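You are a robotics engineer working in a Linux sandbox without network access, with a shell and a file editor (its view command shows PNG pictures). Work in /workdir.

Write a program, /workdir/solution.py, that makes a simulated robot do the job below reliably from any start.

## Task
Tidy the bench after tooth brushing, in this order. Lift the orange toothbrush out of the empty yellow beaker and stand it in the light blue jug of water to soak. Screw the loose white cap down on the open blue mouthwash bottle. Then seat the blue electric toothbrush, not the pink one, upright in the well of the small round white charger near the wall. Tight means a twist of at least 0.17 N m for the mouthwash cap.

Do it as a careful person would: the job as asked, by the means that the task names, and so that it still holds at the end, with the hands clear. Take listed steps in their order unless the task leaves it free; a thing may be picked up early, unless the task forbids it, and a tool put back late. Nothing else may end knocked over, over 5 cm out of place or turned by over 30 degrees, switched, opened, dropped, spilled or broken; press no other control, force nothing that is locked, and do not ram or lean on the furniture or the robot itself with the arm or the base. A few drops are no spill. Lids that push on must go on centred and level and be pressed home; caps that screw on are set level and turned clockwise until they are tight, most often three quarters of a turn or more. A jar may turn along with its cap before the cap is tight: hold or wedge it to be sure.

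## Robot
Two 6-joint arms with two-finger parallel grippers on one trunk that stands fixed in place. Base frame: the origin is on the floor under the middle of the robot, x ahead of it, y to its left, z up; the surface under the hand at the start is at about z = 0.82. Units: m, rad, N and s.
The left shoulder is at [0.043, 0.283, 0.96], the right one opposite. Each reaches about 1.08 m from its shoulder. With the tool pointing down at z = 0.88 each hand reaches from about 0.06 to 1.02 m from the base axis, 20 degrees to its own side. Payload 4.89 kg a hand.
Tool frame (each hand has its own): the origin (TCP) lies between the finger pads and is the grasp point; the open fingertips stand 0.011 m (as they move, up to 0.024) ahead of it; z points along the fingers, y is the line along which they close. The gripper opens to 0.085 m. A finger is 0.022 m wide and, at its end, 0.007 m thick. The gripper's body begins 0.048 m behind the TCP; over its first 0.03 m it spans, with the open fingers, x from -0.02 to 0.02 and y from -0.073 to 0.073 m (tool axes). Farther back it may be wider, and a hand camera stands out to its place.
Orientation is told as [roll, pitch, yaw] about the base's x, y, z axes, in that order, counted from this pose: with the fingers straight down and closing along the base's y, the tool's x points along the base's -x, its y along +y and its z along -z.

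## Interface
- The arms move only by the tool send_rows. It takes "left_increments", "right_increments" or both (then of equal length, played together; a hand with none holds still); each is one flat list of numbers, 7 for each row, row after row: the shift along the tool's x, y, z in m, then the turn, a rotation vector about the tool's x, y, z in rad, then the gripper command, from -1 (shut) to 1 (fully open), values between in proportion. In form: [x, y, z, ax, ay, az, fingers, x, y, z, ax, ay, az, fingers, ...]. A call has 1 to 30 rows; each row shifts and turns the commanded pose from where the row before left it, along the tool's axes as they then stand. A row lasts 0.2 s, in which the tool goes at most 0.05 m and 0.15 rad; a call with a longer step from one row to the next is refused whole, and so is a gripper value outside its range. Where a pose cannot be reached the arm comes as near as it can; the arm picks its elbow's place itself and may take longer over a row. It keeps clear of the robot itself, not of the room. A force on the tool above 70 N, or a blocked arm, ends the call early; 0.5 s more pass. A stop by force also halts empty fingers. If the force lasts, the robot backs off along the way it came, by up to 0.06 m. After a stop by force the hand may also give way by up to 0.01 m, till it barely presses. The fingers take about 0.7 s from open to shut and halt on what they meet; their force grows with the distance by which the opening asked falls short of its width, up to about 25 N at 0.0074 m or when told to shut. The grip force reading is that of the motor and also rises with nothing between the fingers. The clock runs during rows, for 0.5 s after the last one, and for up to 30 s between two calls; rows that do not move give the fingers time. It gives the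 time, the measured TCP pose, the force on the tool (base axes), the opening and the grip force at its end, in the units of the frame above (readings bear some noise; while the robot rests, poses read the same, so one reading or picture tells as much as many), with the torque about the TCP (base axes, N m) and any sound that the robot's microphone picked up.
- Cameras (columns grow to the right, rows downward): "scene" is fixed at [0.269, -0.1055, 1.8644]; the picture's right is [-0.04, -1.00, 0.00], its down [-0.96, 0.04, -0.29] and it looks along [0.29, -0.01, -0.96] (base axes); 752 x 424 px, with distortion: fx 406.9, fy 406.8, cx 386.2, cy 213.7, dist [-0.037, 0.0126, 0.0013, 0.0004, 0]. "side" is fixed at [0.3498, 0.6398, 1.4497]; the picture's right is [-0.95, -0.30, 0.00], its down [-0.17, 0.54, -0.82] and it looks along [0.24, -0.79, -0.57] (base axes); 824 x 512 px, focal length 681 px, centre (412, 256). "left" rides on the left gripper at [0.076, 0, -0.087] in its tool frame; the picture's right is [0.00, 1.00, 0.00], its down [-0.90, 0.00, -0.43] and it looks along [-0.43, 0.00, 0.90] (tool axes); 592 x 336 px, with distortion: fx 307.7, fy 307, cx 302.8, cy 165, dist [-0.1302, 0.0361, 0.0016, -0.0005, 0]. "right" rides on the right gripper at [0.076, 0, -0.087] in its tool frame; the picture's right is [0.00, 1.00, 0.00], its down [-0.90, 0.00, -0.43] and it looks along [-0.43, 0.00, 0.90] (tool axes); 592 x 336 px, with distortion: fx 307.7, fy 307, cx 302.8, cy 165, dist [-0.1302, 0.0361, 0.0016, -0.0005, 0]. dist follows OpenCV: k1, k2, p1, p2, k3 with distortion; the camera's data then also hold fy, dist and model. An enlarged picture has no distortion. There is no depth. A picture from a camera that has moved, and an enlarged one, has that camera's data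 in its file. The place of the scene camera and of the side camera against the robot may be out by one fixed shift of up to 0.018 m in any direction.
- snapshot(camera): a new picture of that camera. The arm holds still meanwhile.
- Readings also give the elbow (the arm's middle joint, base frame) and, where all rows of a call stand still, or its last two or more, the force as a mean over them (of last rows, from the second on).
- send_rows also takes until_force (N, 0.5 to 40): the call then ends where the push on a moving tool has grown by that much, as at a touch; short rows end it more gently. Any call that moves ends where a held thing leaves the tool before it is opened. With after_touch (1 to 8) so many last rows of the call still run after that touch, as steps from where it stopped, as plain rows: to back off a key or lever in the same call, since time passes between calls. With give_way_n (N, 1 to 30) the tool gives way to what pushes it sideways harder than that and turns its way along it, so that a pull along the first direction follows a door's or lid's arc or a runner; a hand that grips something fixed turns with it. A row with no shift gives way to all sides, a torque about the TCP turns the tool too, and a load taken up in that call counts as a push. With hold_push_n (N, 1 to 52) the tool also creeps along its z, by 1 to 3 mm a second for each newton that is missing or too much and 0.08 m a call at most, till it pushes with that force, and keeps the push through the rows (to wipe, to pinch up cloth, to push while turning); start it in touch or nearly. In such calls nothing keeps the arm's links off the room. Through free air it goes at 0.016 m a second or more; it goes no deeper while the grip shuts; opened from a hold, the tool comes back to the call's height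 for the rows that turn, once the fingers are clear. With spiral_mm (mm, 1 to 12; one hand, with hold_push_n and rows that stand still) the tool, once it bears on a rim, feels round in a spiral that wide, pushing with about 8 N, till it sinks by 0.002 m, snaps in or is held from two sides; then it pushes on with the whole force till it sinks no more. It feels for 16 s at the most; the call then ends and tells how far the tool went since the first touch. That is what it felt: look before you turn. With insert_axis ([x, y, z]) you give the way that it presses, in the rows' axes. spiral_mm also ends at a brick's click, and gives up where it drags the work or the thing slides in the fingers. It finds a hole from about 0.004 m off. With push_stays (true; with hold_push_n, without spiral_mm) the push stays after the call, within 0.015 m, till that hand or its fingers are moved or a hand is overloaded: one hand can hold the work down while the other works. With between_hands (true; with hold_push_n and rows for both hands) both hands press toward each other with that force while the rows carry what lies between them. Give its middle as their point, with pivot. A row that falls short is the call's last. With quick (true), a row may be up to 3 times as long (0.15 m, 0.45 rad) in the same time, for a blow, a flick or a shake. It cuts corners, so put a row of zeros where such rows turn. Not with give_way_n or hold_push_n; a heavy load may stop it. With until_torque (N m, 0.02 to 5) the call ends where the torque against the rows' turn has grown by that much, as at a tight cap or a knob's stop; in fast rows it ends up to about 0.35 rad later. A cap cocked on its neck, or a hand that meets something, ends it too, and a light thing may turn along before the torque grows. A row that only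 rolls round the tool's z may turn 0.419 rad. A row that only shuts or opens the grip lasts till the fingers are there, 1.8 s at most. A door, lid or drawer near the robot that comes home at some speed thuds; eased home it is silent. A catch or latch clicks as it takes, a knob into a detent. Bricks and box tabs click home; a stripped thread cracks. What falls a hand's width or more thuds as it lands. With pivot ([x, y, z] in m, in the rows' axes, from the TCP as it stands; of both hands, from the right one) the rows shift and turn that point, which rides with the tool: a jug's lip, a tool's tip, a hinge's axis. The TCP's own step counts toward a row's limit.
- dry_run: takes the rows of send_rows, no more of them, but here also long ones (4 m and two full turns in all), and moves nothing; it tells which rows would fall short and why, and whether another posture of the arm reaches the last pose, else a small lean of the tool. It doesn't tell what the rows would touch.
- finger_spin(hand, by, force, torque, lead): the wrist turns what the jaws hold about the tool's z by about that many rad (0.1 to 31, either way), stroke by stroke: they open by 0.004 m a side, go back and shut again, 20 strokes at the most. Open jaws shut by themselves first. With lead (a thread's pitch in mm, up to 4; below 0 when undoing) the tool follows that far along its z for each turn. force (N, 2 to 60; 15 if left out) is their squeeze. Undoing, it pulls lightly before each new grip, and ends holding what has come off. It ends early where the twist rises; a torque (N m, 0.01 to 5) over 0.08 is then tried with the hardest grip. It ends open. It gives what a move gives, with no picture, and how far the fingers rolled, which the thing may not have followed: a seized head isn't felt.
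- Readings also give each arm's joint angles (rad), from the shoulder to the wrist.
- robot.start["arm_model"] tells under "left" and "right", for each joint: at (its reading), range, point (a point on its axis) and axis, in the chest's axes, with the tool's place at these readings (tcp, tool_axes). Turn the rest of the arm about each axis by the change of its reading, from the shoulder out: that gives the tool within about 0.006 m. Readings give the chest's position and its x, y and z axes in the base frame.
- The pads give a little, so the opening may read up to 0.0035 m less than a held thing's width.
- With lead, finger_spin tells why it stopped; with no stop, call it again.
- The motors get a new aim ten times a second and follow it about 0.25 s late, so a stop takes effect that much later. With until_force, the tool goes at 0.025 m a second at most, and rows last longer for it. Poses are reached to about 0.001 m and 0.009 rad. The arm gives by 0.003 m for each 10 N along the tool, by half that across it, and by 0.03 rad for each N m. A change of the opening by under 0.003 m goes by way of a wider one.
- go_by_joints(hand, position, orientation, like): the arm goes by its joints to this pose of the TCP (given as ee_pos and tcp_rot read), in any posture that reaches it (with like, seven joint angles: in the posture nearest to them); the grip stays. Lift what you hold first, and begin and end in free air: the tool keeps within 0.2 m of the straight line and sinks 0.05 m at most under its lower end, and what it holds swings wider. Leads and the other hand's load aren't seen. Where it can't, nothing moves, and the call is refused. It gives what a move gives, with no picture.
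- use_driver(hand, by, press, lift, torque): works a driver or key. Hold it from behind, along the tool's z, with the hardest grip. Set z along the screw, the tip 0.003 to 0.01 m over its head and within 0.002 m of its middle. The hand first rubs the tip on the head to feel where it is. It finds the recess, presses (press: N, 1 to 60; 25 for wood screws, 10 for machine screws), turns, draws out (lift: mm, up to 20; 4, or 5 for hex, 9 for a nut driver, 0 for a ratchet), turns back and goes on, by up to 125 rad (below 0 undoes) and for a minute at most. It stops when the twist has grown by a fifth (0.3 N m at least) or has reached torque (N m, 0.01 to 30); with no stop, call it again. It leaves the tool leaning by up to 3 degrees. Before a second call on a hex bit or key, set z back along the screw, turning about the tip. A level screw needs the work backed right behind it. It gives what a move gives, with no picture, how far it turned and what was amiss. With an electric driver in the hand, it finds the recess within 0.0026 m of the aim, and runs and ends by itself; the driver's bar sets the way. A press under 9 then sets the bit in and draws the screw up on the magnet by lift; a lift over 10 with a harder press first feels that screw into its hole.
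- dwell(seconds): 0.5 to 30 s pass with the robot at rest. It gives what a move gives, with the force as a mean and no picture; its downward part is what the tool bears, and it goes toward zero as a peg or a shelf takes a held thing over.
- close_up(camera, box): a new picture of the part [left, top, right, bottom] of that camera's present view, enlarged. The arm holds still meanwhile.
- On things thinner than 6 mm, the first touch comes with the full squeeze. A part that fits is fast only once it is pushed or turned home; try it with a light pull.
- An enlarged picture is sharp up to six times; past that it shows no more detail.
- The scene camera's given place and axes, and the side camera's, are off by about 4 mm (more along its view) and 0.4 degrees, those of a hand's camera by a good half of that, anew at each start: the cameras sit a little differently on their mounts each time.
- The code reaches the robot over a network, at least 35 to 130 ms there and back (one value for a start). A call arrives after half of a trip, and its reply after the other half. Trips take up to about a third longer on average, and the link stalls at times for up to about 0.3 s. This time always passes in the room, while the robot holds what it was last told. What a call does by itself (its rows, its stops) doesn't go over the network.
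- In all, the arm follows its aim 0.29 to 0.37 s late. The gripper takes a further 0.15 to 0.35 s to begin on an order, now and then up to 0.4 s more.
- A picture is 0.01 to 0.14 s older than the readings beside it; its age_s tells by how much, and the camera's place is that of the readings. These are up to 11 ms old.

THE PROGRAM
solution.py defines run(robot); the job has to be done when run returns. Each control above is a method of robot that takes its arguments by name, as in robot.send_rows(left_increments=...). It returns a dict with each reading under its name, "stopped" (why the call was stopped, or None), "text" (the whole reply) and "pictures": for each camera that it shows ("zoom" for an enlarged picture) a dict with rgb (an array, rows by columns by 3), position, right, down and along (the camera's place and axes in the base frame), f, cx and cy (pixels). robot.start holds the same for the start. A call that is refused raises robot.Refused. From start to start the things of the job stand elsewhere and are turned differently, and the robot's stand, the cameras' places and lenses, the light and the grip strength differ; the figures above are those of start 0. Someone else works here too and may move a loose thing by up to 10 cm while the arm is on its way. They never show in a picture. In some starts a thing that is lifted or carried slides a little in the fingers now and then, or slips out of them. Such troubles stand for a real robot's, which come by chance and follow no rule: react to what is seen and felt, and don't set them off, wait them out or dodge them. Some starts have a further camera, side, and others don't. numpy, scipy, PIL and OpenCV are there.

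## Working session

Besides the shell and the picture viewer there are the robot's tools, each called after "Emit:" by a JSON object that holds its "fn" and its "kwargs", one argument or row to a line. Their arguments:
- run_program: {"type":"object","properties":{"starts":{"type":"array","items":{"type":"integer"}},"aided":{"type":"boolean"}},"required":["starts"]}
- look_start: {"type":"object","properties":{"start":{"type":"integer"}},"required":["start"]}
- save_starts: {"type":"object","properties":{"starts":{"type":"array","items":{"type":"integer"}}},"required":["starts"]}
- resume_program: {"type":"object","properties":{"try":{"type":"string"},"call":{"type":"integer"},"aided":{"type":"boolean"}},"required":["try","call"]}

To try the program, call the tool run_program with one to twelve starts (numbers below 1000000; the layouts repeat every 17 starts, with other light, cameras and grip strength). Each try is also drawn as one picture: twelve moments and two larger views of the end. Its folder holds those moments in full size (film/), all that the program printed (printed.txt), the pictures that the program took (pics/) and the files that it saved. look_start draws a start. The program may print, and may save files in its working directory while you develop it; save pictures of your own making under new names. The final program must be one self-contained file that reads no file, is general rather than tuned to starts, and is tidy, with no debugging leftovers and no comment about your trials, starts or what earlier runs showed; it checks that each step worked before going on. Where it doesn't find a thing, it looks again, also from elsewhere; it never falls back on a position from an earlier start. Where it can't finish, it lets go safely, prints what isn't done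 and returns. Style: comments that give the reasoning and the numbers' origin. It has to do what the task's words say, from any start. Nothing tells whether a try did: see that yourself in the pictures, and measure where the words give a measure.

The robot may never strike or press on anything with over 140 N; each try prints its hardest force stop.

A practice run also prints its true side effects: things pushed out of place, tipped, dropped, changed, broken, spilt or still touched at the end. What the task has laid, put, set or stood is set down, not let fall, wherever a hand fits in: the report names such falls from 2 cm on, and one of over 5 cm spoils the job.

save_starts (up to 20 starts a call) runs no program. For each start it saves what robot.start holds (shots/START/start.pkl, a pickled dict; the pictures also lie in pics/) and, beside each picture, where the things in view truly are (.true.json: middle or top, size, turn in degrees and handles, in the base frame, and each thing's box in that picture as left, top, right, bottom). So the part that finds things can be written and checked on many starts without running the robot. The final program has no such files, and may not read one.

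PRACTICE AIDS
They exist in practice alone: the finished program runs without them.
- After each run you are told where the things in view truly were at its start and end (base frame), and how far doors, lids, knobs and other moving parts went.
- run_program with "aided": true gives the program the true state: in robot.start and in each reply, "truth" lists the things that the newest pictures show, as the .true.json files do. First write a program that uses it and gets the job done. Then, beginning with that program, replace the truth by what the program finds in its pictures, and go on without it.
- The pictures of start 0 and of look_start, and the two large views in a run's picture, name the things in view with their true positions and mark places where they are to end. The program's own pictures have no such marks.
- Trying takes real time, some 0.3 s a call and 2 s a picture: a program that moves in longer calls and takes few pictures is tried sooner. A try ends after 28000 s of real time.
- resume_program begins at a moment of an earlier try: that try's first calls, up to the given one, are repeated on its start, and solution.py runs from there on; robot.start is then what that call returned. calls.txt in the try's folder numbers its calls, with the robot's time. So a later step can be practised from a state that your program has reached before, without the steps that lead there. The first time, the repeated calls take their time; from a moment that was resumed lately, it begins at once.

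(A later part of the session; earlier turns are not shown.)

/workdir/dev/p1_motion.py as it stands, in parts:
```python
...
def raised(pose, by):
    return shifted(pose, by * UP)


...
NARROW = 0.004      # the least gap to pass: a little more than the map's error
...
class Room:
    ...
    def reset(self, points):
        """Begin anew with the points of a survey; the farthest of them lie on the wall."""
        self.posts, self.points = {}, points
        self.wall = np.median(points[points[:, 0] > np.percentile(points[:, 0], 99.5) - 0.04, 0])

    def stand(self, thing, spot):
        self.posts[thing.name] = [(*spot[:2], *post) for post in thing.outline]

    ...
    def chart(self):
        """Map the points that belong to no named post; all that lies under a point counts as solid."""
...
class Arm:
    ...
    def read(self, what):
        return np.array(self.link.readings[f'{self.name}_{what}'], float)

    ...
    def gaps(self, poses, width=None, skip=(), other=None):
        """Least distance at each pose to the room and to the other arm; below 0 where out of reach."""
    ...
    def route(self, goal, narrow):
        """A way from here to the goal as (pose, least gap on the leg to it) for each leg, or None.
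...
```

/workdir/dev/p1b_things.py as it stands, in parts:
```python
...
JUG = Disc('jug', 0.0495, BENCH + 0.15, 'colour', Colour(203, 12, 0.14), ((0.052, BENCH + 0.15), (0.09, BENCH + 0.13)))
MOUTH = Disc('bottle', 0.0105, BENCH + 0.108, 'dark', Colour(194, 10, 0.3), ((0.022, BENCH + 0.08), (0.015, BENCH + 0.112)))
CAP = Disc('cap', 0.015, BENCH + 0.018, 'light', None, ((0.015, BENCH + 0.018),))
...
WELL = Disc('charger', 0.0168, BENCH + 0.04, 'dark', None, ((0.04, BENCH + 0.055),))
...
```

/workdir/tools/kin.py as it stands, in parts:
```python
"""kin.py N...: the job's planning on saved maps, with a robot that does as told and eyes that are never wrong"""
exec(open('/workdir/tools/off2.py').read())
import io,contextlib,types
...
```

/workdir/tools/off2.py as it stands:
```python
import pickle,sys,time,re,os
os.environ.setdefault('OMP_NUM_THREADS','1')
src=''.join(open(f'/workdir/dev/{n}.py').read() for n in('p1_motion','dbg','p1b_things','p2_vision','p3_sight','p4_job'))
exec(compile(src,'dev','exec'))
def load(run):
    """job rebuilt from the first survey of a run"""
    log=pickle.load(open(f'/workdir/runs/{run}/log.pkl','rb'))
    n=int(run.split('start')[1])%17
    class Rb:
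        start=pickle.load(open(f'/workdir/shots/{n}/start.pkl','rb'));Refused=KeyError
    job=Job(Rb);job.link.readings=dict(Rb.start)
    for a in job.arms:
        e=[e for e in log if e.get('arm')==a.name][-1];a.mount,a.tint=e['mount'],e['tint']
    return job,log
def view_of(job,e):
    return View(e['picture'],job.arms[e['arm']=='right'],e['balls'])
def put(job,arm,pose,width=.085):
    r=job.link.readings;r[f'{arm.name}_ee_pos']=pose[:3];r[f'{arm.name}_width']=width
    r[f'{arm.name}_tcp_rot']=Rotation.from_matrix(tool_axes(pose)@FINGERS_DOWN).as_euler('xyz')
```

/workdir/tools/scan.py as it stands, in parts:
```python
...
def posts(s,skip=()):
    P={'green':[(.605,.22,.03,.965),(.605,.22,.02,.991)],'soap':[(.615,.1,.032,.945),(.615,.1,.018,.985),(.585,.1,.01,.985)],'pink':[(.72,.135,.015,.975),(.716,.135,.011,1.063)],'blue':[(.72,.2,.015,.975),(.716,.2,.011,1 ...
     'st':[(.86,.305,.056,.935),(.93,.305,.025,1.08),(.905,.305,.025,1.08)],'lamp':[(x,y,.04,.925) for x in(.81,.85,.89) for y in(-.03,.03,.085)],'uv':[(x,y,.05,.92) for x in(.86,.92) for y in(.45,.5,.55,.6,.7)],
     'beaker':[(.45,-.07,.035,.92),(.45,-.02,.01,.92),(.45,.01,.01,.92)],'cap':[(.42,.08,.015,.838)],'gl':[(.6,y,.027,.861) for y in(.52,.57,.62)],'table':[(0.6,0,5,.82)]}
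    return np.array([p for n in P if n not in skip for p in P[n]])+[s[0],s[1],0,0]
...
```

Emit:
{"fn": "run_program", "kwargs": {
  "starts": [33,17,19,21,24,27],
  "aided": true
}}

```text
start 33: the program ran to its end; ended at 864 s after 649 calls; force stops 0; side effects: none; picture: runs/021_start33/film.png
truly, at the start (base frame, m): toothbrush middle [0.5, -0.122, 0.918], turned -90.0 degrees; mouthwash bottle middle [0.603, 0.287, 0.874], turned 1.0 degrees; electric toothbrush middle [0.77, 0.15, 0.941], turned -90.0 degrees; toothbrush charger well top [0.866, 0.126, 0.834], turned -171.0 degrees; mouthwash cap middle [0.655, 0.17, 0.982], turned -90.0 degrees; hand soap pump middle [0.654, 0.05, 0.975], slid to -0.0 (shut 0.0, open 0.012); mouthwash bottle middle [0.655, 0.17, 0.904], turned -90.0 degrees; wax pot middle [0.69, -0.272, 0.864], turned -110.0 degrees; nail polish cap middle [0.65, -0.1, 0.858], turned -90.0 degrees; water jug middle [0.466, -0.394, 0.895], turned -56.0 degrees; beaker middle [0.5, -0.12, 0.865], turned -90.0 degrees; nail polish bottle middle [0.65, -0.1, 0.837], turned -90.0 degrees; makeup sponge middle [0.655, -0.4, 0.834]; toothbrush key middle [0.753, 0.15, 0.92], slid to -0.0 (shut 0.0, open 0.003); lipstick cap middle [0.64, -0.47, 0.871], turned -90.0 degrees; wax warmer dial middle [0.818, -0.245, 0.857], turned to 0.0 degrees (shut 0.0, open 180.0)
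truly, at the end (base frame, m): toothbrush middle [0.475, -0.356, 0.914], turned -128.0 degrees; mouthwash bottle middle [0.6, 0.286, 0.874], turned 2.0 degrees; electric toothbrush middle [0.864, 0.126, 0.955], turned -56.0 degrees; toothbrush charger well top [0.866, 0.126, 0.834], turned -170.0 degrees; water jug middle [0.466, -0.394, 0.895], turned -56.0 degrees
truly, parts that move: hand soap pump slides from 0 (shut) to 12 (open) mm: -0 at the start, -0 to -0 on the way, -0 at the end; toothbrush key slides from 0 (shut) to 3 (open) mm: -0 at the start, -0 to -0 on the way, -0 at the end; wax warmer dial turns from 0 (shut) to 180 (open) degrees: 0 at the start, 0 to 0 on the way, 0 at the end; nail lamp key slides from 0 (shut) to 3 (open) mm: -0 at the start, -0 to -0 on the way, -0 at the end; makeup mirror head turns from 0 (shut) to 35 (open) degrees: -0 at the start, -0 to -0 on the way, -0 at the end; straightener arm turns from -9 (shut) to 0 (open) degrees: -9 at the start, -9 to -9 on the way, -9 at the end; steamer nozzle turns from 0 (shut) to 45 (open) degrees: -0 at the start, -0 to -0 on the way, -0 at the end; steamer switch turns from -9 (shut) to 9 (open) degrees: -9 at the start, -9 to -9 on the way, -9 at the end
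DROPS {'orange toothbrush': 1, 'cap': 4}
  SLID orange toothbrush [-73.2 -13.2  82.2] t 165.2 w 0.0 ([0.513, -0.126, 0.909], -88.0, 176)
DROPPED orange toothbrush [ 0.4994 -0.0511  1.0214  1.5754 -0.769 ]
Trouble in standing the orange toothbrush in the jug: the right arm did not arrive: the held thing left the to
  SLID orange toothbrush [-103.9   -0.2  109.1] t 167.9 w 0.0 ([0.513, -0.126, 0.909], -88.0, 176)
  SLID orange toothbrush [ 170.4   13.3 -180.8] t 314.8 w 0.0117 ([0.513, -0.126, 0.909], -88.0, 177)
DONE soak_brush 376.2 89
  SLID cap [-0.9  1.7 17.3] t 481.1 w 0.0001 ([0.605, 0.238, 0.931], -90.0, 19)
DROPPED cap [ 0.6029  0.2368  0.9686 -0.263   0.    ]
Trouble in screwing the cap down on the mouthwash bottle: the right arm did not arrive: the held thing left th
  SLID cap [  1.1  -1.9 -18.3] t 680.0 w 0.0295 ([0.601, 0.235, 0.926], -90.0, 0)
DONE cap_bottle 738.8 142
DONE dock_brush 849.6 153
The bench is tidy.

start 17: the program ran to its end; ended at 1333 s after 1044 calls; force stops 0; side effects: none; picture: runs/021_start17/film.png
truly, at the start (base frame, m): toothbrush middle [0.45, -0.072, 0.918], turned -90.0 degrees; mouthwash bottle middle [0.536, 0.096, 0.874], turned -167.0 degrees; electric toothbrush middle [0.72, 0.2, 0.941], turned -90.0 degrees; toothbrush charger well top [0.823, 0.167, 0.834], turned -73.0 degrees; mouthwash cap middle [0.605, 0.22, 0.982], turned -90.0 degrees; hand soap pump middle [0.604, 0.1, 0.975], slid to -0.0 (shut 0.0, open 0.012); mouthwash bottle middle [0.605, 0.22, 0.904], turned -90.0 degrees; nail polish cap middle [0.6, -0.05, 0.858], turned -90.0 degrees; beaker middle [0.45, -0.07, 0.865], turned -90.0 degrees; wax pot middle [0.64, -0.222, 0.864], turned -110.0 degrees; toothbrush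 key middle [0.703, 0.2, 0.92], slid to -0.0 (shut 0.0, open 0.003); toothbrush key middle [0.703, 0.135, 0.92], slid to -0.0 (shut 0.0, open 0.003); nail polish bottle middle [0.6, -0.05, 0.837], turned -90.0 degrees; hand soap bottle middle [0.615, 0.1, 0.886], turned -90.0 degrees; makeup sponge middle [0.605, -0.35, 0.834]; water jug middle [0.439, -0.427, 0.895], turned -67.0 degrees
truly, at the end (base frame, m): toothbrush middle [0.389, -0.087, 0.826], turned -95.0 degrees; mouthwash bottle middle [0.533, 0.097, 0.874], turned -170.0 degrees; electric toothbrush middle [0.822, 0.168, 0.955], turned -54.0 degrees; toothbrush charger well top [0.823, 0.167, 0.834], turned -73.0 degrees; water jug middle [0.439, -0.427, 0.895], turned -67.0 degrees; towel tongs middle [0.572, -0.605, 0.828], turned -90.0 degrees; folded glasses middle [0.6, 0.57, 0.841], turned -85.0 degrees; lipstick cap middle [0.59, -0.42, 0.871], turned -90.0 degrees; sprung arm of the tongs middle [0.598, -0.62, 0.828], turned to 12.0 degrees (shut 0.0, open 12.0)
truly, parts that move: hand soap pump slides from 0 (shut) to 12 (open) mm: -0 at the start, -0 to -0 on the way, -0 at the end; toothbrush key slides from 0 (shut) to 3 (open) mm: -0 at the start, -0 to -0 on the way, -0 at the end; wax warmer dial turns from 0 (shut) to 180 (open) degrees: 0 at the start, 0 to 0 on the way, 0 at the end; sprung arm of the tongs turns from 0 (shut) to 12 (open) degrees: 12 at the start, 12 to 12 on the way, 12 at the end; nail lamp key slides from 0 (shut) to 3 (open) mm: -0 at the start, -0 to -0 on the way, -0 at the end; makeup mirror head turns from 0 (shut) to 35 (open) degrees: -0 at the start, -0 to -0 on the way, -0 at the end; straightener arm turns from -9 (shut) to 0 (open) degrees: -9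 at the start, -9 to -9 on the way, -9 at the end; steamer nozzle turns from 0 (shut) to 45 (open) degrees: -0 at the start, -0 to -0 on the way, -0 at the end
DROPS {'orange toothbrush': 1, 'cap': 2}
  SLID orange toothbrush [-104.8   60.7  125.2] t 167.0 w 0.0001 ([0.387, -0.094, 0.826], -88.0, 90)
DROPPED orange toothbrush [ 0.4503 -0.0318  1.0005  1.5212 -0.668 ]
Trouble in standing the orange toothbrush in the jug: the right arm did not arrive: the held thing left the to
  SLID orange toothbrush [-92.4  -1.5 119.1] t 169.8 w 0.0001 ([0.387, -0.094, 0.826], -88.0, 90)
  SLID orange toothbrush [ 184.6  -62.6 -232.7] t 322.3 w 0.0079 ([0.387, -0.094, 0.826], -89.0, 90)
Trouble in standing the orange toothbrush in the jug: the right arm did not arrive: stopped in row 6 (right ha
  SLID orange toothbrush [-106.5    0.3  106.6] t 327.4 w 0.0 ([0.387, -0.086, 0.826], -90.0, 90)
  SLID orange toothbrush [ 156.     1.  -144.6] t 486.8 w 0.008 ([0.387, -0.086, 0.826], -91.0, 90)
  SLID orange toothbrush [-166.4   28.7  172.9] t 494.1 w 0.0 ([0.39, -0.087, 0.826], -92.0, 90)
Trouble in standing the orange toothbrush in the jug: the right arm did not arrive: stopped in row 7 (right ha
  SLID orange toothbrush [-49.2  -0.3  84.8] t 496.5 w 0.0 ([0.39, -0.087, 0.826], -92.0, 90)
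  SLID orange toothbrush [ 130.1  -27.4 -284.2] t 658.5 w 0.0148 ([0.389, -0.087, 0.826], -94.0, 90)
Trouble in standing the orange toothbrush in the jug: there is no open place to lay the orange toothbrush down
  SLID cap [  0.1  -0.1 100.2] t 915.2 w 0.0001 ([0.419, 0.081, 0.829], -94.0, 0)
DROPPED cap [0.419  0.0799 0.95   1.044  0.    ]
Trouble in screwing the cap down on the mouthwash bottle: the right arm did not arrive: the held thing left th
  SLID bottle [ 5.1 -0.5  1.4] t 924.6 w 0.0433 ([0.535, 0.097, 0.874], -168.0, 0)
  SLID bottle [-3.6  0.1 -2.3] t 931.6 w 0.0433 ([0.535, 0.097, 0.874], -168.0, 0)
Trouble in screwing the cap down on the mouthwash bottle: there is no clear way for the left arm.
  SLID cap [   1.7   -0.2 -100.7] t 1135.1 w 0.0294 ([0.419, 0.081, 0.829], -94.0, 0)
  SLID bottle [ 4.8 -0.5  0.4] t 1207.9 w 0.0433 ([0.528, 0.1, 0.874], -173.0, 0)
  SLID bottle [-3.6 -0.3 -2. ] t 1214.7 w 0.0433 ([0.533, 0.097, 0.874], -170.0, 0)
DONE cap_bottle 1217.9 307
DONE dock_brush 1318.8 317
Not done: standing the orange toothbrush in the jug.

start 19: the program ran to its end; ended at 878 s after 649 calls; force stops 0; side effects: none; picture: runs/021_start19/film.png
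truly, at the start (base frame, m): toothbrush middle [0.5, -0.022, 0.918], turned -90.0 degrees; mouthwash bottle middle [0.594, 0.359, 0.874], turned 55.0 degrees; electric toothbrush middle [0.77, 0.25, 0.941], turned -90.0 degrees; toothbrush charger well top [0.899, 0.222, 0.834], turned -71.0 degrees; mouthwash cap middle [0.655, 0.27, 0.982], turned -90.0 degrees; water jug middle [0.382, -0.09, 0.895], turned 109.0 degrees; beaker middle [0.5, -0.02, 0.865], turned -90.0 degrees; mouthwash bottle middle [0.655, 0.27, 0.904], turned -90.0 degrees; hand soap pump middle [0.654, 0.15, 0.975], slid to -0.0 (shut 0.0, open 0.012); nail polish cap middle [0.65, 0.0, 0.858], turned -90.0 degrees; folded glasses middle [0.65, 0.62, 0.841], turned -85.0 degrees; toothbrush key middle [0.753, 0.25, 0.92], slid to -0.0 (shut 0.0, open 0.003); nail polish bottle middle [0.65, 0.0, 0.837], turned -90.0 degrees; mouthwash cap middle [0.47, 0.13, 0.829], turned -90.0 degrees; wax pot middle [0.69, -0.172, 0.864], turned -110.0 degrees; comb middle [0.765, 0.51, 0.822], turned -82.0 degrees
truly, at the end (base frame, m): toothbrush middle [0.384, -0.111, 0.908], turned 55.0 degrees; jug top [0.387, -0.105, 0.824], turned 109.0 degrees; mouthwash bottle middle [0.595, 0.357, 0.874], turned 56.0 degrees; electric toothbrush middle [0.9, 0.223, 0.955], turned -41.0 degrees; toothbrush charger well top [0.899, 0.222, 0.834], turned -71.0 degrees; mouthwash cap middle [0.595, 0.357, 0.923], turned 9.0 degrees
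truly, parts that move: hand soap pump slides from 0 (shut) to 12 (open) mm: -0 at the start, -0 to -0 on the way, -0 at the end; toothbrush key slides from 0 (shut) to 3 (open) mm: -0 at the start, -0 to -0 on the way, -0 at the end; sun cream flip lid turns from 0 (shut) to 150 (open) degrees: -0 at the start, -0 to -0 on the way, -0 at the end; baby oil flip cap turns from 0 (shut) to 150 (open) degrees: -0 at the start, -0 to -0 on the way, -0 at the end; nail lamp key slides from 0 (shut) to 3 (open) mm: -0 at the start, -0 to -0 on the way, -0 at the end; makeup mirror head turns from 0 (shut) to 35 (open) degrees: -0 at the start, -0 to -0 on the way, -0 at the end; straightener arm turns from -9 (shut) to 0 (open) degrees: -9 at the start, -9 to -9 on the way, -9 at the end; sprung arm of the tongs turns from 0 (shut) to 12 (open) degrees: 12 at the start, 12 to 12 on the way, 12 at the end
DROPS {'orange toothbrush': 1, 'cap': 3}
  SLID orange toothbrush [-75.9 -23.9  76.7] t 170.9 w 0.0 ([0.524, -0.022, 0.909], -90.0, 174)
DROPPED orange toothbrush [ 0.5002  0.0493  1.0201  1.571  -0.778 ]
Trouble in standing the orange toothbrush in the jug: the right arm did not arrive: the held thing left the to
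  SLID orange toothbrush [-78.3  -1.2  78.7] t 173.3 w 0.0 ([0.524, -0.022, 0.909], -90.0, 174)
  SLID orange toothbrush [ 148.    25.  -149.8] t 321.8 w 0.0121 ([0.524, -0.023, 0.909], -91.0, 174)
DONE soak_brush 378.0 87
  SLID cap [ 0.1 -1.7 22.5] t 489.0 w 0.0 ([0.52, 0.282, 0.926], -90.0, 0)
DROPPED cap [ 0.5187  0.2822  0.9679  1.567  -0.002 ]
Trouble in screwing the cap down on the mouthwash bottle: the right arm did not arrive: the held thing left th
  SLID cap [  0.1   1.3 -21.2] t 697.9 w 0.0295 ([0.519, 0.282, 0.926], -90.0, 0)
DONE cap_bottle 761.6 139
DONE dock_brush 864.3 148
The bench is tidy.

start 21: the program ran to its end; ended at 1091 s after 819 calls; force stops 0; side effects: none; picture: runs/021_start21/film.png
truly, at the start (base frame, m): toothbrush middle [0.5, -0.122, 0.918], turned -90.0 degrees; mouthwash bottle middle [0.511, 0.353, 0.874], turned -131.0 degrees; electric toothbrush middle [0.77, 0.15, 0.941], turned -90.0 degrees; toothbrush charger well top [0.859, 0.125, 0.834], turned -67.0 degrees; mouthwash cap middle [0.655, 0.17, 0.982], turned -90.0 degrees; beaker middle [0.5, -0.12, 0.865], turned -90.0 degrees; nail polish cap middle [0.65, -0.1, 0.858], turned -90.0 degrees; hand soap pump middle [0.654, 0.05, 0.975], slid to -0.0 (shut 0.0, open 0.012); mouthwash bottle middle [0.655, 0.17, 0.904], turned -90.0 degrees; nail polish bottle middle [0.65, -0.1, 0.837], turned -90.0 degrees; wax pot middle [0.69, -0.272, 0.864], turned -110.0 degrees; hand soap bottle middle [0.665, 0.05, 0.886], turned -90.0 degrees; toothbrush key middle [0.753, 0.15, 0.92], slid to -0.0 (shut 0.0, open 0.003); gel nail tip middle [0.74, -0.083, 0.849], turned -90.0 degrees; mouthwash cap middle [0.47, 0.03, 0.829], turned -90.0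 degrees; gel nail tip middle [0.74, -0.064, 0.849], turned -90.0 degrees
truly, at the end (base frame, m): toothbrush middle [0.388, -0.455, 0.913], turned 9.0 degrees; mouthwash bottle middle [0.51, 0.354, 0.874], turned -128.0 degrees; electric toothbrush middle [0.858, 0.126, 0.955], turned -51.0 degrees; toothbrush charger well top [0.859, 0.125, 0.834], turned -67.0 degrees; water jug middle [0.422, -0.459, 0.895], turned -55.0 degrees; mouthwash cap middle [0.51, 0.354, 0.923], turned 11.0 degrees
truly, parts that move: hand soap pump slides from 0 (shut) to 12 (open) mm: -0 at the start, -0 to -0 on the way, -0 at the end; toothbrush key slides from 0 (shut) to 3 (open) mm: -0 at the start, -0 to -0 on the way, -0 at the end; nail lamp key slides from 0 (shut) to 3 (open) mm: -0 at the start, -0 to -0 on the way, -0 at the end; makeup mirror head turns from 0 (shut) to 35 (open) degrees: -0 at the start, -0 to -0 on the way, -0 at the end; wax warmer dial turns from 0 (shut) to 180 (open) degrees: 0 at the start, 0 to 0 on the way, 0 at the end; straightener arm turns from -9 (shut) to 0 (open) degrees: -9 at the start, -9 to -9 on the way, -9 at the end; steamer nozzle turns from 0 (shut) to 45 (open) degrees: -0 at the start, -0 to -0 on the way, -0 at the end; steamer switch turns from -9 (shut) to 9 (open) degrees: -9 at the start, -9 to -9 on the way, -9 at the end
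DROPS {'orange toothbrush': 1, 'cap': 4}
  SLID orange toothbrush [-139.9   76.9   82.5] t 175.7 w 0.0 ([0.417, -0.075, 0.826], -99.0, 92)
DROPPED orange toothbrush [ 0.4958 -0.0603  0.9844  1.4577 -0.738 ]
Trouble in standing the orange toothbrush in the jug: the right arm did not arrive: the held thing left the to
  SLID orange toothbrush [-101.    -0.4  111.9] t 178.4 w 0.0 ([0.417, -0.075, 0.826], -99.0, 92)
  SLID orange toothbrush [ 239.9  -72.5 -190.7] t 320.9 w 0.008 ([0.418, -0.075, 0.826], -99.0, 89)
  SLID orange toothbrush [-78.5  23.4 251.1] t 329.3 w 0.0 ([0.43, -0.133, 0.826], -99.0, 92)
Trouble in standing the orange toothbrush in the jug: the right arm did not arrive: stopped in row 12 (right h
  SLID orange toothbrush [-4.5 -2.9 59.8] t 331.2 w 0.0 ([0.43, -0.133, 0.826], -99.0, 92)
  SLID orange toothbrush [ -15.1  -21.8 -328.8] t 481.9 w 0.015 ([0.432, -0.134, 0.826], -96.0, 91)
DONE soak_brush 605.0 149
  SLID cap [ 0.2  0.1 24.1] t 713.3 w 0.0 ([0.51, 0.304, 0.926], -91.0, 0)
DROPPED cap [ 0.5105  0.3038  0.9695 -0.26   -0.004 ]
Trouble in screwing the cap down on the mouthwash bottle: the right arm did not arrive: the held thing left th
  SLID cap [ -0.4  -0.2 -26.3] t 920.5 w 0.0292 ([0.511, 0.302, 0.926], -90.0, 0)
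DONE cap_bottle 983.1 201
DONE dock_brush 1078.9 207
The bench is tidy.

start 24: the program ran to its end; ended at 1325 s after 1023 calls; force stops 0; side effects: none; picture: runs/021_start24/film.png
truly, at the start (base frame, m): toothbrush middle [0.5, -0.072, 0.918], turned -90.0 degrees; mouthwash bottle middle [0.574, 0.277, 0.874], turned 30.0 degrees; electric toothbrush middle [0.77, 0.2, 0.941], turned -90.0 degrees; toothbrush charger well top [1.026, 0.136, 0.834], turned 101.0 degrees; mouthwash cap middle [0.655, 0.22, 0.982], turned -90.0 degrees; hand soap pump middle [0.654, 0.1, 0.975], slid to -0.0 (shut 0.0, open 0.012); mouthwash bottle middle [0.655, 0.22, 0.904], turned -90.0 degrees; beaker middle [0.5, -0.07, 0.865], turned -90.0 degrees; nail polish cap middle [0.65, -0.05, 0.858], turned -90.0 degrees; toothbrush key middle [0.753, 0.2, 0.92], slid to -0.0 (shut 0.0, open 0.003); nail polish bottle middle [0.65, -0.05, 0.837], turned -90.0 degrees; hand soap bottle middle [0.665, 0.1, 0.886], turned -90.0 degrees; wax pot middle [0.69, -0.222, 0.864], turned -110.0 degrees; toothbrush key middle [0.753, 0.135, 0.92], slid to -0.0 (shut 0.0, open 0.003); mouthwash cap middle [0.47, 0.08, 0.829], turned -90.0 degrees; gel nail tip middle [0.74, -0.033, 0.849], turned -90.0 degrees
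truly, at the end (base frame, m): toothbrush middle [0.486, -0.454, 0.909], turned -148.0 degrees; mouthwash bottle middle [0.571, 0.274, 0.874], turned 29.0 degrees; electric toothbrush middle [1.027, 0.137, 0.955], turned -1.0 degrees; water jug middle [0.467, -0.452, 0.895], turned 149.0 degrees
truly, parts that move: hand soap pump slides from 0 (shut) to 12 (open) mm: -0 at the start, -0 to -0 on the way, -0 at the end; toothbrush key slides from 0 (shut) to 3 (open) mm: -0 at the start, -0 to -0 on the way, -0 at the end; sun cream flip lid turns from 0 (shut) to 150 (open) degrees: -0 at the start, -0 to -0 on the way, -0 at the end; hand cream flip lid turns from 0 (shut) to 150 (open) degrees: -0 at the start, -0 to -0 on the way, -0 at the end; baby oil flip cap turns from 0 (shut) to 150 (open) degrees: -0 at the start, -0 to -0 on the way, -0 at the end; nail lamp key slides from 0 (shut) to 3 (open) mm: -0 at the start, -0 to -0 on the way, -0 at the end; makeup mirror head turns from 0 (shut) to 35 (open) degrees: -0 at the start, -0 to -0 on the way, -0 at the end; wax warmer dial turns from 0 (shut) to 180 (open) degrees: 0 at the start, 0 to 0 on the way, 0 at the end
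DROPS {'orange toothbrush': 0, 'cap': 4}
DROPPED orange toothbrush [ 0.4991 -0.0005  0.9798  1.5654 -0.778 ]
Trouble in standing the orange toothbrush in the jug: the right arm did not arrive: the held thing left the to
  SLID orange toothbrush [-104.9    0.5  107.3] t 181.6 w 0.0001 ([0.5, -0.071, 0.918], -90.0, 0)
  SLID orange toothbrush [ 147.3   -0.4 -149.2] t 338.6 w 0.012 ([0.5, -0.071, 0.918], -89.0, 0)
DONE soak_brush 399.0 87
  SLID cap [ 2.7  5.6 18.7] t 504.8 w 0.0 ([0.548, 0.271, 0.931], -92.0, 33)
DROPPED cap [ 0.5481  0.2773  0.9699  2.613  -0.002 ]
Trouble in screwing the cap down on the mouthwash bottle: the right arm did not arrive: the held thing left th
Trouble in screwing the cap down on the mouthwash bottle: the bottle is not to be seen.
  SLID cap [ -2.7  -5.9 -23.6] t 924.0 w 0.0341 ([0.57, 0.268, 0.932], -91.0, 29)
Trouble in screwing the cap down on the mouthwash bottle: the fingers shut to 0.034 m, so they missed the cap.
Trouble in screwing the cap down on the mouthwash bottle: there is no clear way for the right arm.
DONE dock_brush 1308.5 297
Not done: screwing the cap down on the mouthwash bottle.

start 27: the program ran to its end; ended at 1327 s after 1048 calls; force stops 0; side effects: none; picture: runs/021_start27/film.png
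truly, at the start (base frame, m): toothbrush middle [0.45, -0.072, 0.918], turned -90.0 degrees; mouthwash bottle middle [0.35, 0.037, 0.874], turned 12.0 degrees; electric toothbrush middle [0.72, 0.2, 0.941], turned -90.0 degrees; toothbrush charger well top [0.812, 0.176, 0.834], turned -119.0 degrees; mouthwash cap middle [0.605, 0.22, 0.982], turned -90.0 degrees; mouthwash bottle middle [0.605, 0.22, 0.904], turned -90.0 degrees; toothbrush key middle [0.703, 0.2, 0.92], slid to -0.0 (shut 0.0, open 0.003); hand soap pump middle [0.604, 0.1, 0.975], slid to -0.0 (shut 0.0, open 0.012); toothbrush key middle [0.703, 0.135, 0.92], slid to -0.0 (shut 0.0, open 0.003); electric toothbrush middle [0.72, 0.135, 0.941], turned -90.0 degrees; hand soap bottle middle [0.615, 0.1, 0.886], turned -90.0 degrees; water jug middle [0.428, -0.408, 0.895], turned 3.0 degrees; steamer switch middle [0.781, 0.31, 0.836], turned to -9.0 degrees (shut -9.0, open 9.0); steamer nozzle middle [0.911, 0.305, 1.056], turned to -0.0 degrees (shut 0.0, open 45.0); lipstick cap middle [0.59, -0.42, 0.871], turned -90.0 degrees; wax pot middle [0.64, -0.222, 0.864], turned -110.0 degrees
truly, at the end (base frame, m): toothbrush middle [0.393, -0.077, 0.825], turned -52.0 degrees; mouthwash bottle middle [0.348, 0.038, 0.874], turned 13.0 degrees; electric toothbrush middle [0.809, 0.175, 0.955], turned -63.0 degrees; toothbrush charger well top [0.812, 0.176, 0.834], turned -118.0 degrees; water jug middle [0.428, -0.408, 0.895], turned 3.0 degrees; folded glasses middle [0.6, 0.57, 0.841], turned -85.0 degrees; towel tongs middle [0.572, -0.605, 0.828], turned -90.0 degrees; lipstick cap middle [0.59, -0.42, 0.871], turned -90.0 degrees; sprung arm of the tongs middle [0.598, -0.62, 0.828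], turned to 12.0 degrees (shut 0.0, open 12.0)
truly, parts that move: toothbrush key slides from 0 (shut) to 3 (open) mm: -0 at the start, -0 to -0 on the way, -0 at the end; hand soap pump slides from 0 (shut) to 12 (open) mm: -0 at the start, -0 to -0 on the way, -0 at the end; steamer switch turns from -9 (shut) to 9 (open) degrees: -9 at the start, -9 to -9 on the way, -9 at the end; steamer nozzle turns from 0 (shut) to 45 (open) degrees: -0 at the start, -0 to -0 on the way, -0 at the end; wax warmer dial turns from 0 (shut) to 180 (open) degrees: 0 at the start, 0 to 0 on the way, 0 at the end; sprung arm of the tongs turns from 0 (shut) to 12 (open) degrees: 12 at the start, 12 to 12 on the way, 12 at the end; sun cream flip lid turns from 0 (shut) to 150 (open) degrees: -0 at the start, -0 to -0 on the way, -0 at the end; nail lamp key slides from 0 (shut) to 3 (open) mm: -0 at the start, -0 to -0 on the way, -0 at the end
DROPS {'orange toothbrush': 1, 'cap': 4}
  SLID orange toothbrush [-118.5   57.9  121.3] t 168.3 w 0.0001 ([0.39, -0.08, 0.825], -53.0, 177)
DROPPED orange toothbrush [ 0.4481 -0.0296  1.0034  1.5402 -0.67  ]
Trouble in standing the orange toothbrush in the jug: the right arm did not arrive: the held thing left the to
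  SLID orange toothbrush [-92.1   0.1 116.7] t 171.0 w 0.0001 ([0.39, -0.08, 0.825], -53.0, 177)
  SLID orange toothbrush [ 199.4  -56.9 -266.7] t 316.3 w 0.0129 ([0.39, -0.08, 0.825], -53.0, 177)
Trouble in standing the orange toothbrush in the jug: there is no open place to lay the orange toothbrush down
Trouble in standing the orange toothbrush in the jug: there is no open place to lay the orange toothbrush down
Trouble in standing the orange toothbrush in the jug: there is no open place to lay the orange toothbrush down
  SLID cap [-100.5  -11.6  139.7] t 943.2 w 0.0002 ([0.336, -0.064, 0.829], -86.0, 0)
DROPPED cap [ 0.3487  0.037   0.9889 -1.573   0.    ]
Trouble in screwing the cap down on the mouthwash bottle: the left arm did not arrive: the held thing left the
  SLID cap [ -2.5   1.5 149.9] t 949.4 w 0.0002 ([0.336, -0.064, 0.829], -86.0, 0)
  SLID cap [ 100.7  -30.7 -195. ] t 1111.4 w 0.0431 ([0.336, -0.064, 0.829], -86.0, 0)
DONE cap_bottle 1198.9 278
DONE dock_brush 1313.8 290
Not done: standing the orange toothbrush in the jug.
```

```bash
cd /workdir && grep -v "mid_plane\|   rod \|calibrate\|     fit" runs/021_start17/dbg.txt | awk '/DROPPED orange/{p=1} p' | grep -v "gaps \[0.04\]\|gaps \[0.04, 0.04\]\|survey\|wall" | head -90 | cut -c1-200
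```

```text
DROPPED orange toothbrush [ 0.4503 -0.0318  1.0005  1.5212 -0.668 ]
Trouble in standing the orange toothbrush in the jug: the right arm did not arrive: the held thing left the tool.
  SLID orange toothbrush [-92.4  -1.5 119.1] t 169.8 w 0.0001 ([0.387, -0.094, 0.826], -88.0, 90)
   right travel to [0.667 0.    1.254] [0. 8.] gaps [0.04, 0.017] t 186.9
   right travel to [ 0.667 -0.08   1.254] [0. 8.] gaps [0.018] t 190.9
   left travel to [ 0.667 -0.     1.254] [0. 8.] gaps [0.04, 0.017] t 235.0
   left travel to [0.667 0.08  1.254] [0. 8.] gaps [0.019] t 239.1
  disc jug right [ 0.4341 -0.4119  0.9687] miss 0.05 ([0.433, -0.412, 0.824], -67.0, None)
  in rim 0 ([0.387, -0.094, 0.826], -88.0, 90)
  rod orange toothbrush [ 0.3841 -0.1869  0.8271  0.383  -0.0959  0.8278  0.3819 -0.005   0.8284] ([0.387, -0.094, 0.826], -88.0, 90)
    grip 0.008 [ 91. -45.] 0.005 stand 0.044
    grip 0.013 [ 91. -45.] 0.007 stand 0.044
    grip 0.008 [ 91. -30.] 0.002 stand 0.044
    grip 0.013 [ 91. -30.] 0.004 stand 0.044
    grip 0.008 [ 91. -15.] -0.005 stand 0.044
    grip 0.013 [ 91. -15.] -0.005 stand 0.044
   right travel to [0.382 0.018 0.89 ] [ 91. -45.] gaps [0.035, 0.031] t 308.4
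  stays orange toothbrush [0.0006 0.0009] [-0.     0.002  0.   ] ([0.387, -0.094, 0.826], -88.0, 90)
  SLID orange toothbrush [ 184.6  -62.6 -232.7] t 322.3 w 0.0079 ([0.387, -0.094, 0.826], -89.0, 90)
   stopped: stopped in row 6 (right hand): the held thing left the tool; the commanded pose is now the measured one
Trouble in standing the orange toothbrush in the jug: the right arm did not arrive: stopped in row 6 (right hand): the held thing left the tool; the commanded pose is now the measured one.
  SLID orange toothbrush [-106.5    0.3  106.6] t 327.4 w 0.0 ([0.387, -0.086, 0.826], -90.0, 90)
   right travel to [0.667 0.    1.254] [0. 8.] gaps [0.04, 0.017] t 344.0
   right travel to [ 0.667 -0.08   1.254] [0. 8.] gaps [0.017] t 348.1
   left travel to [ 0.667 -0.     1.254] [0. 8.] gaps [0.04, 0.017] t 392.4
   left travel to [0.667 0.08  1.254] [0. 8.] gaps [0.016] t 396.4
  disc jug right [ 0.434  -0.4119  0.9681] miss 0.05 ([0.433, -0.412, 0.824], -67.0, None)
  in rim 0 ([0.387, -0.086, 0.826], -90.0, 90)
  rod orange toothbrush [ 0.3819 -0.1798  0.827   0.383  -0.0888  0.8277  0.384   0.0022  0.8285] ([0.387, -0.086, 0.826], -90.0, 90)
    grip 0.008 [ 89. -45.] 0.004 stand 0.044
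    grip 0.013 [ 89. -45.] 0.007 stand 0.044
    grip 0.008 [ 89. -30.] 0.005 stand 0.044
    grip 0.013 [ 89. -30.] 0.007 stand 0.044
    grip 0.008 [ 89. -15.] -0.001 stand 0.044
    grip 0.013 [ 89. -15.] 0.0 stand 0.044
   right travel to [0.384 0.025 0.89 ] [ 89. -45.] gaps [0.035, 0.03] t 474.7
  stays orange toothbrush [0.0008 0.0008] [0.    0.002 0.   ] ([0.387, -0.086, 0.826], -90.0, 90)
  SLID orange toothbrush [ 156.     1.  -144.6] t 486.8 w 0.008 ([0.387, -0.086, 0.826], -91.0, 90)
   right travel to [ 0.434 -0.413  1.202] [57. 39.] gaps [0.018, 0.028, 0.04, 0.035, 0.027] t 488.9
   stopped: stopped in row 7 (right hand): the held thing left the tool; the commanded pose is now the measured one
  SLID orange toothbrush [-166.4   28.7  172.9] t 494.1 w 0.0 ([0.39, -0.087, 0.826], -92.0, 90)
Trouble in standing the orange toothbrush in the jug: the right arm did not arrive: stopped in row 7 (right hand): the held thing left the tool; the commanded pose is now the measured one.
  SLID orange toothbrush [-49.2  -0.3  84.8] t 496.5 w 0.0 ([0.39, -0.087, 0.826], -92.0, 90)
   right travel to [0.667 0.    1.254] [0. 8.] gaps [0.04, 0.017] t 512.9
   right travel to [ 0.667 -0.08   1.254] [0. 8.] gaps [0.015] t 516.9
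   left travel to [ 0.667 -0.     1.254] [0. 8.] gaps [0.04, 0.017] t 561.1
   left travel to [0.667 0.08  1.254] [0. 8.] gaps [0.017] t 565.1
  disc jug right [ 0.4339 -0.4121  0.9696] miss 0.13 ([0.433, -0.412, 0.824], -67.0, None)
  in rim 0 ([0.39, -0.087, 0.826], -92.0, 90)
  rod orange toothbrush [ 0.3821 -0.18    0.8271  0.3863 -0.0891  0.8278  0.3906  0.0018  0.8285] ([0.39, -0.087, 0.826], -92.0, 90)
    grip 0.008 [ 87. -45.] 0.0 stand 0.044
    grip 0.013 [ 87. -45.] 0.002 stand 0.044
    grip 0.008 [ 87. -30.] 0.001 stand 0.044
    grip 0.013 [ 87. -30.] 0.002 stand 0.044
    grip 0.008 [ 87. -15.] -0.003 stand 0.044
    grip 0.013 [ 87. -15.] -0.002 stand 0.044
   right travel to [ 0.383 -0.159  0.906] [87. 15.] gaps [0.038, 0.04] t 638.5
  stays orange toothbrush [ 0.0002 -0.0001] [-0.    -0.001 -0.   ] ([0.39, -0.087, 0.826], -92.0, 90)
  SLID orange toothbrush [ 130.1  -27.4 -284.2] t 658.5 w 0.0148 ([0.389, -0.087, 0.826], -94.0, 90)
Trouble in standing the orange toothbrush in the jug: there is no open place to lay the orange toothbrush down.
   right travel to [ 0.384 -0.145  0.907] [88. 16.] gaps [0.022] t 660.6
   stopped: stopped in row 24 (right hand): the force on the tool changed by as much as was asked; the commanded pose now lies on the row's line, as far along as 
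   right travel to [0.667 0.    1.254] [0. 8.] gaps [0.04, 0.017] t 704.7
   right travel to [ 0.667 -0.08   1.254] [0. 8.] gaps [0.017] t 708.8
   left travel to [ 0.667 -0.     1.254] [0. 8.] gaps [0.04, 0.017] t 752.9
   left travel to [0.667 0.08  1.254] [0. 8.] gaps [0.016] t 756.9
  disc cap left [0.4205 0.0798 0.838 ] miss 0.15 ([0.42, 0.08, 0.829], -90.0, 0)
  disc bottle left [0.5368 0.096  0.9281] miss 0.04 ([0.536, 0.096, 0.874], -167.0, 0)
    plan left [-0.025  0.025] [-15.  58. -60.  58.] bound 0.016 strokes 0.006 picks 0.021 gap 0.006
    plan left [-0.025  0.025] [-15.  58. -45.  58.] bound 0.016 strokes 0.007 picks 0.008 gap 0.007
  hold left [0.5271 0.0986 0.873 ] [-15.  58.] [0.5047 0.128  0.873 ] [-45.  58.] first -180.0 time 30.3
   left travel to [0.478 0.112 0.905] [-15.  58.] gaps [0.035, 0.036] t 816.8
  stays bottle [0.5375 0.0958 0.9281] [0.5368 0.096  0.9281] ([0.536, 0.096, 0.874], -167.0, 0)
   right travel to [ 0.35 -0.6   1.2 ] [0. 0.] gaps [0.035] t 858.1
   stopped: stopped in row 5 (left hand): the force on the tool changed by as much as was asked; the commanded pose now lies on the row's line, as far along as th
  disc bottle right [0.5098 0.1228 0.9307] miss 0.39 ([0.51, 0.123, 0.874], 163.0, 0)
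   right travel to [0.415 0.061 0.959] [75. -1.] gaps [0.039] t 889.6
   right travel to [0.4   0.081 0.959] [ 0. -1.] gaps [0.03] t 892.0
  disc cap right [0.42   0.08   0.8402] miss 0.27 ([0.42, 0.08, 0.829], -90.0, 0)
   right travel to [0.42  0.08  0.909] [60.  0.] gaps [0.025, 0.04, 0.026] t 895.7
  stays cap [0.4199 0.0799 0.8402] [0.42   0.08   0.8402] ([0.42, 0.08, 0.829], -90.0, 0)
   right travel to [0.51  0.123 0.987] [-180.    0.] gaps [0.017, 0.024, 0.034, 0.023] t 909.5
  SLID cap [  0.1  -0.1 100.2] t 915.2 w 0.0001 ([0.419, 0.081, 0.829], -94.0, 0)
DROPPED cap [0.419  0.0799 0.95   1.044  0.    ]
Trouble in screwing the cap down on the mouthwash bottle: the right arm did not arrive: the held thing left the tool.
  SLID bottle [ 5.1 -0.5  1.4] t 924.6 w 0.0433 ([0.535, 0.097, 0.874], -168.0, 0)
   stopped: stopped in row 3 (left hand): the force on the tool changed by as much as was asked; the commanded pose now lies on the row's line, as far along as th
  SLID bottle [-3.6  0.1 -2.3] t 931.6 w 0.0433 ([0.535, 0.097, 0.874], -168.0, 0)
   left travel to [0.35 0.6  1.2 ] [0. 0.] gaps None t 937.3
Trouble in screwing the cap down on the mouthwash bottle: there is no clear way for the left arm.
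```

```bash
cd /workdir && grep -B22 "no clear way" runs/021_start17/dbg.txt | cut -c1-160 | uniq | head -40; echo; grep -B22 "no clear way" runs/021_start24/dbg.txt | cut -c1-160 | uniq | head -30
```

```text
   right travel to [0.495 0.122 1.04 ] [ 0. -1.] gaps [0.04, 0.04] t 879.6
     fit bottle [0.5116 0.123  0.0109] on 90 of 90
   right travel to [0.507 0.107 1.04 ] [75. -1.] gaps [0.04] t 886.2
     fit bottle [0.5099 0.124  0.0109] on 88 of 90
  disc bottle right [0.5098 0.1228 0.9307] miss 0.39 ([0.51, 0.123, 0.874], 163.0, 0)
   right travel to [0.415 0.061 0.959] [75. -1.] gaps [0.039] t 889.6
     fit cap [0.42   0.0807 0.0148] on 66 of 90
   right travel to [0.4   0.081 0.959] [ 0. -1.] gaps [0.03] t 892.0
     fit cap [0.4212 0.0801 0.0148] on 76 of 90
  disc cap right [0.42   0.08   0.8402] miss 0.27 ([0.42, 0.08, 0.829], -90.0, 0)
   right travel to [0.42  0.08  0.909] [60.  0.] gaps [0.025, 0.04, 0.026] t 895.7
     fit cap [0.4199 0.0799 0.0146] on 70 of 90
  stays cap [0.4199 0.0799 0.8402] [0.42   0.08   0.8402] ([0.42, 0.08, 0.829], -90.0, 0)
   right travel to [0.51  0.123 0.987] [-180.    0.] gaps [0.017, 0.024, 0.034, 0.023] t 909.5
  SLID cap [  0.1  -0.1 100.2] t 915.2 w 0.0001 ([0.419, 0.081, 0.829], -94.0, 0)
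DROPPED cap [0.419  0.0799 0.95   1.044  0.    ]
Trouble in screwing the cap down on the mouthwash bottle: the right arm did not arrive: the held thing left the tool.
   right travel to [ 0.35 -0.6   1.2 ] [0. 0.] gaps [0.04, 0.04] t 915.2
  SLID bottle [ 5.1 -0.5  1.4] t 924.6 w 0.0433 ([0.535, 0.097, 0.874], -168.0, 0)
   stopped: stopped in row 3 (left hand): the force on the tool changed by as much as was asked; the commanded pose now lies on the row's line, as far along as 
  SLID bottle [-3.6  0.1 -2.3] t 931.6 w 0.0433 ([0.535, 0.097, 0.874], -168.0, 0)
   left travel to [0.35 0.6  1.2 ] [0. 0.] gaps None t 937.3
Trouble in screwing the cap down on the mouthwash bottle: there is no clear way for the left arm.

  survey electric toothbrush [([0.768, 0.199, 0.899], None)] ([0.77, 0.2, 0.941], -90.0, 0)
  wall 1.1065476046394362
   left travel to [0.565 0.25  1.053] [75. -1.] gaps [0.04] t 1036.6
     fit bottle [0.5697 0.2687 0.0161] on 51 of 82
   left travel to [0.587 0.259 1.053] [150.  -1.] gaps [0.04] t 1056.5
     fit bottle [0.5664 0.2674 0.0147] on 19 of 90
     fit bottle [0.5664 0.2675 0.0148] on 19 of 90
     fit bottle [0.6661 0.2692 0.0156] on 18 of 70
   left travel to [0.584 0.283 1.053] [-135.   -1.] gaps [0.04] t 1060.0
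     fit bottle [0.6589 0.3033 0.0153] on 21 of 53
     fit bottle [0.5453 0.3099 0.0154] on 21 of 64
   left travel to [0.56  0.286 1.053] [-60.  -1.] gaps [0.04] t 1072.6
     fit bottle [0.5707 0.2662 0.0152] on 29 of 88
     fit bottle [0.5707 0.2667 0.0155] on 35 of 86
  disc bottle left [0.5698 0.2677 0.9347] miss 0.36 ([0.571, 0.274, 0.874], 29.0, 0)
    plan left [-0.025 -0.025] [45. 58. 45. 58.] bound 0.004 strokes 0.004 picks 0.004 gap 0.004
    plan left [-0.05  -0.025] [15. 58. 15. 58.] bound 0.018 strokes 0.016 picks 0.016 gap 0.005
    plan left [-0.05  -0.025] [30. 58. 30. 58.] bound 0.017 strokes 0.016 picks 0.016 gap 0.007
    plan right [-0.05  -0.025] [30. 58. 30. 58.] bound 0.015 strokes 0.016 picks 0.016 gap 0.007
  hold right [0.5611 0.2627 0.873 ] [30. 58.] [0.5111 0.2377 0.873 ] [30. 58.] first 59.99999999999999 time 19.6
   left travel to [0.35 0.6  1.2 ] [0. 0.] gaps [0.04] t 1076.9
   right travel to [0.517 0.237 0.905] [30. 58.] gaps None t 1100.3
Trouble in screwing the cap down on the mouthwash bottle: there is no clear way for the right arm.
```

```bash
cd /workdir && cat > /tmp/e.py <<'EOF'
exec(open('/workdir/tools/off2.py').read())
job,log=load('021_start17')
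i=max(i for i,e in enumerate(log) if 'points' in e and log[i-1]['t']<900)
job.room.reset(log[i]['points'].astype(float))
for d,s in ((JUG,[.434,-.412,.97]),(MOUTH,[.5368,.096,.928]),(CAP,[.42,.08,.838]),(WELL,[.823,.167,.86])): job.room.stand(d,np.array(s))
job.room.chart();job.room.posts.pop('cap')
job.room.stand(MOUTH,np.array([.5098,.1228,.93]))
L,R=job.arms
for e in log:
    if 'picture' in e and 910<e['t']<950: print(e['arm'],e['t'],e['pose'])
e=[e for e in log if 'picture' in e and 930<e['t']<940 and e['arm']=='left'][0]
put(job,R,R.berth);put(job,L,e['pose'],.07);L.balks=lambda w:None
for w in (.07,.085):
    L.asked=w;print(w,L.gaps(np.array([raised(L.pose,b) for b in np.arange(0,.16,.01)])).round(3), L.route(L.berth,NARROW))
EOF
python3 /tmp/e.py
```

```text
left 915.2 [ 0.5041  0.1282  0.8731 -0.7916  1.006 ]
right 915.2 [0.419  0.0799 0.95   1.044  0.    ]
left 937.3 [ 0.48    0.1126  1.0569 -0.2633  1.016 ]
right 937.3 [ 0.3491 -0.5969  1.1989 -0.005   0.003 ]
right 949.8 [ 0.3706 -0.4803  1.24   -0.0001 -0.058 ]
0.07 [0.04 0.04 0.04 0.04 0.04 0.04 0.04 0.04 0.04 0.04 0.04 0.04 0.04 0.04 0.04 0.04] None
0.085 [0.04 0.04 0.04 0.04 0.04 0.04 0.04 0.04 0.04 0.04 0.04 0.04 0.04 0.04 0.04 0.04] None
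```

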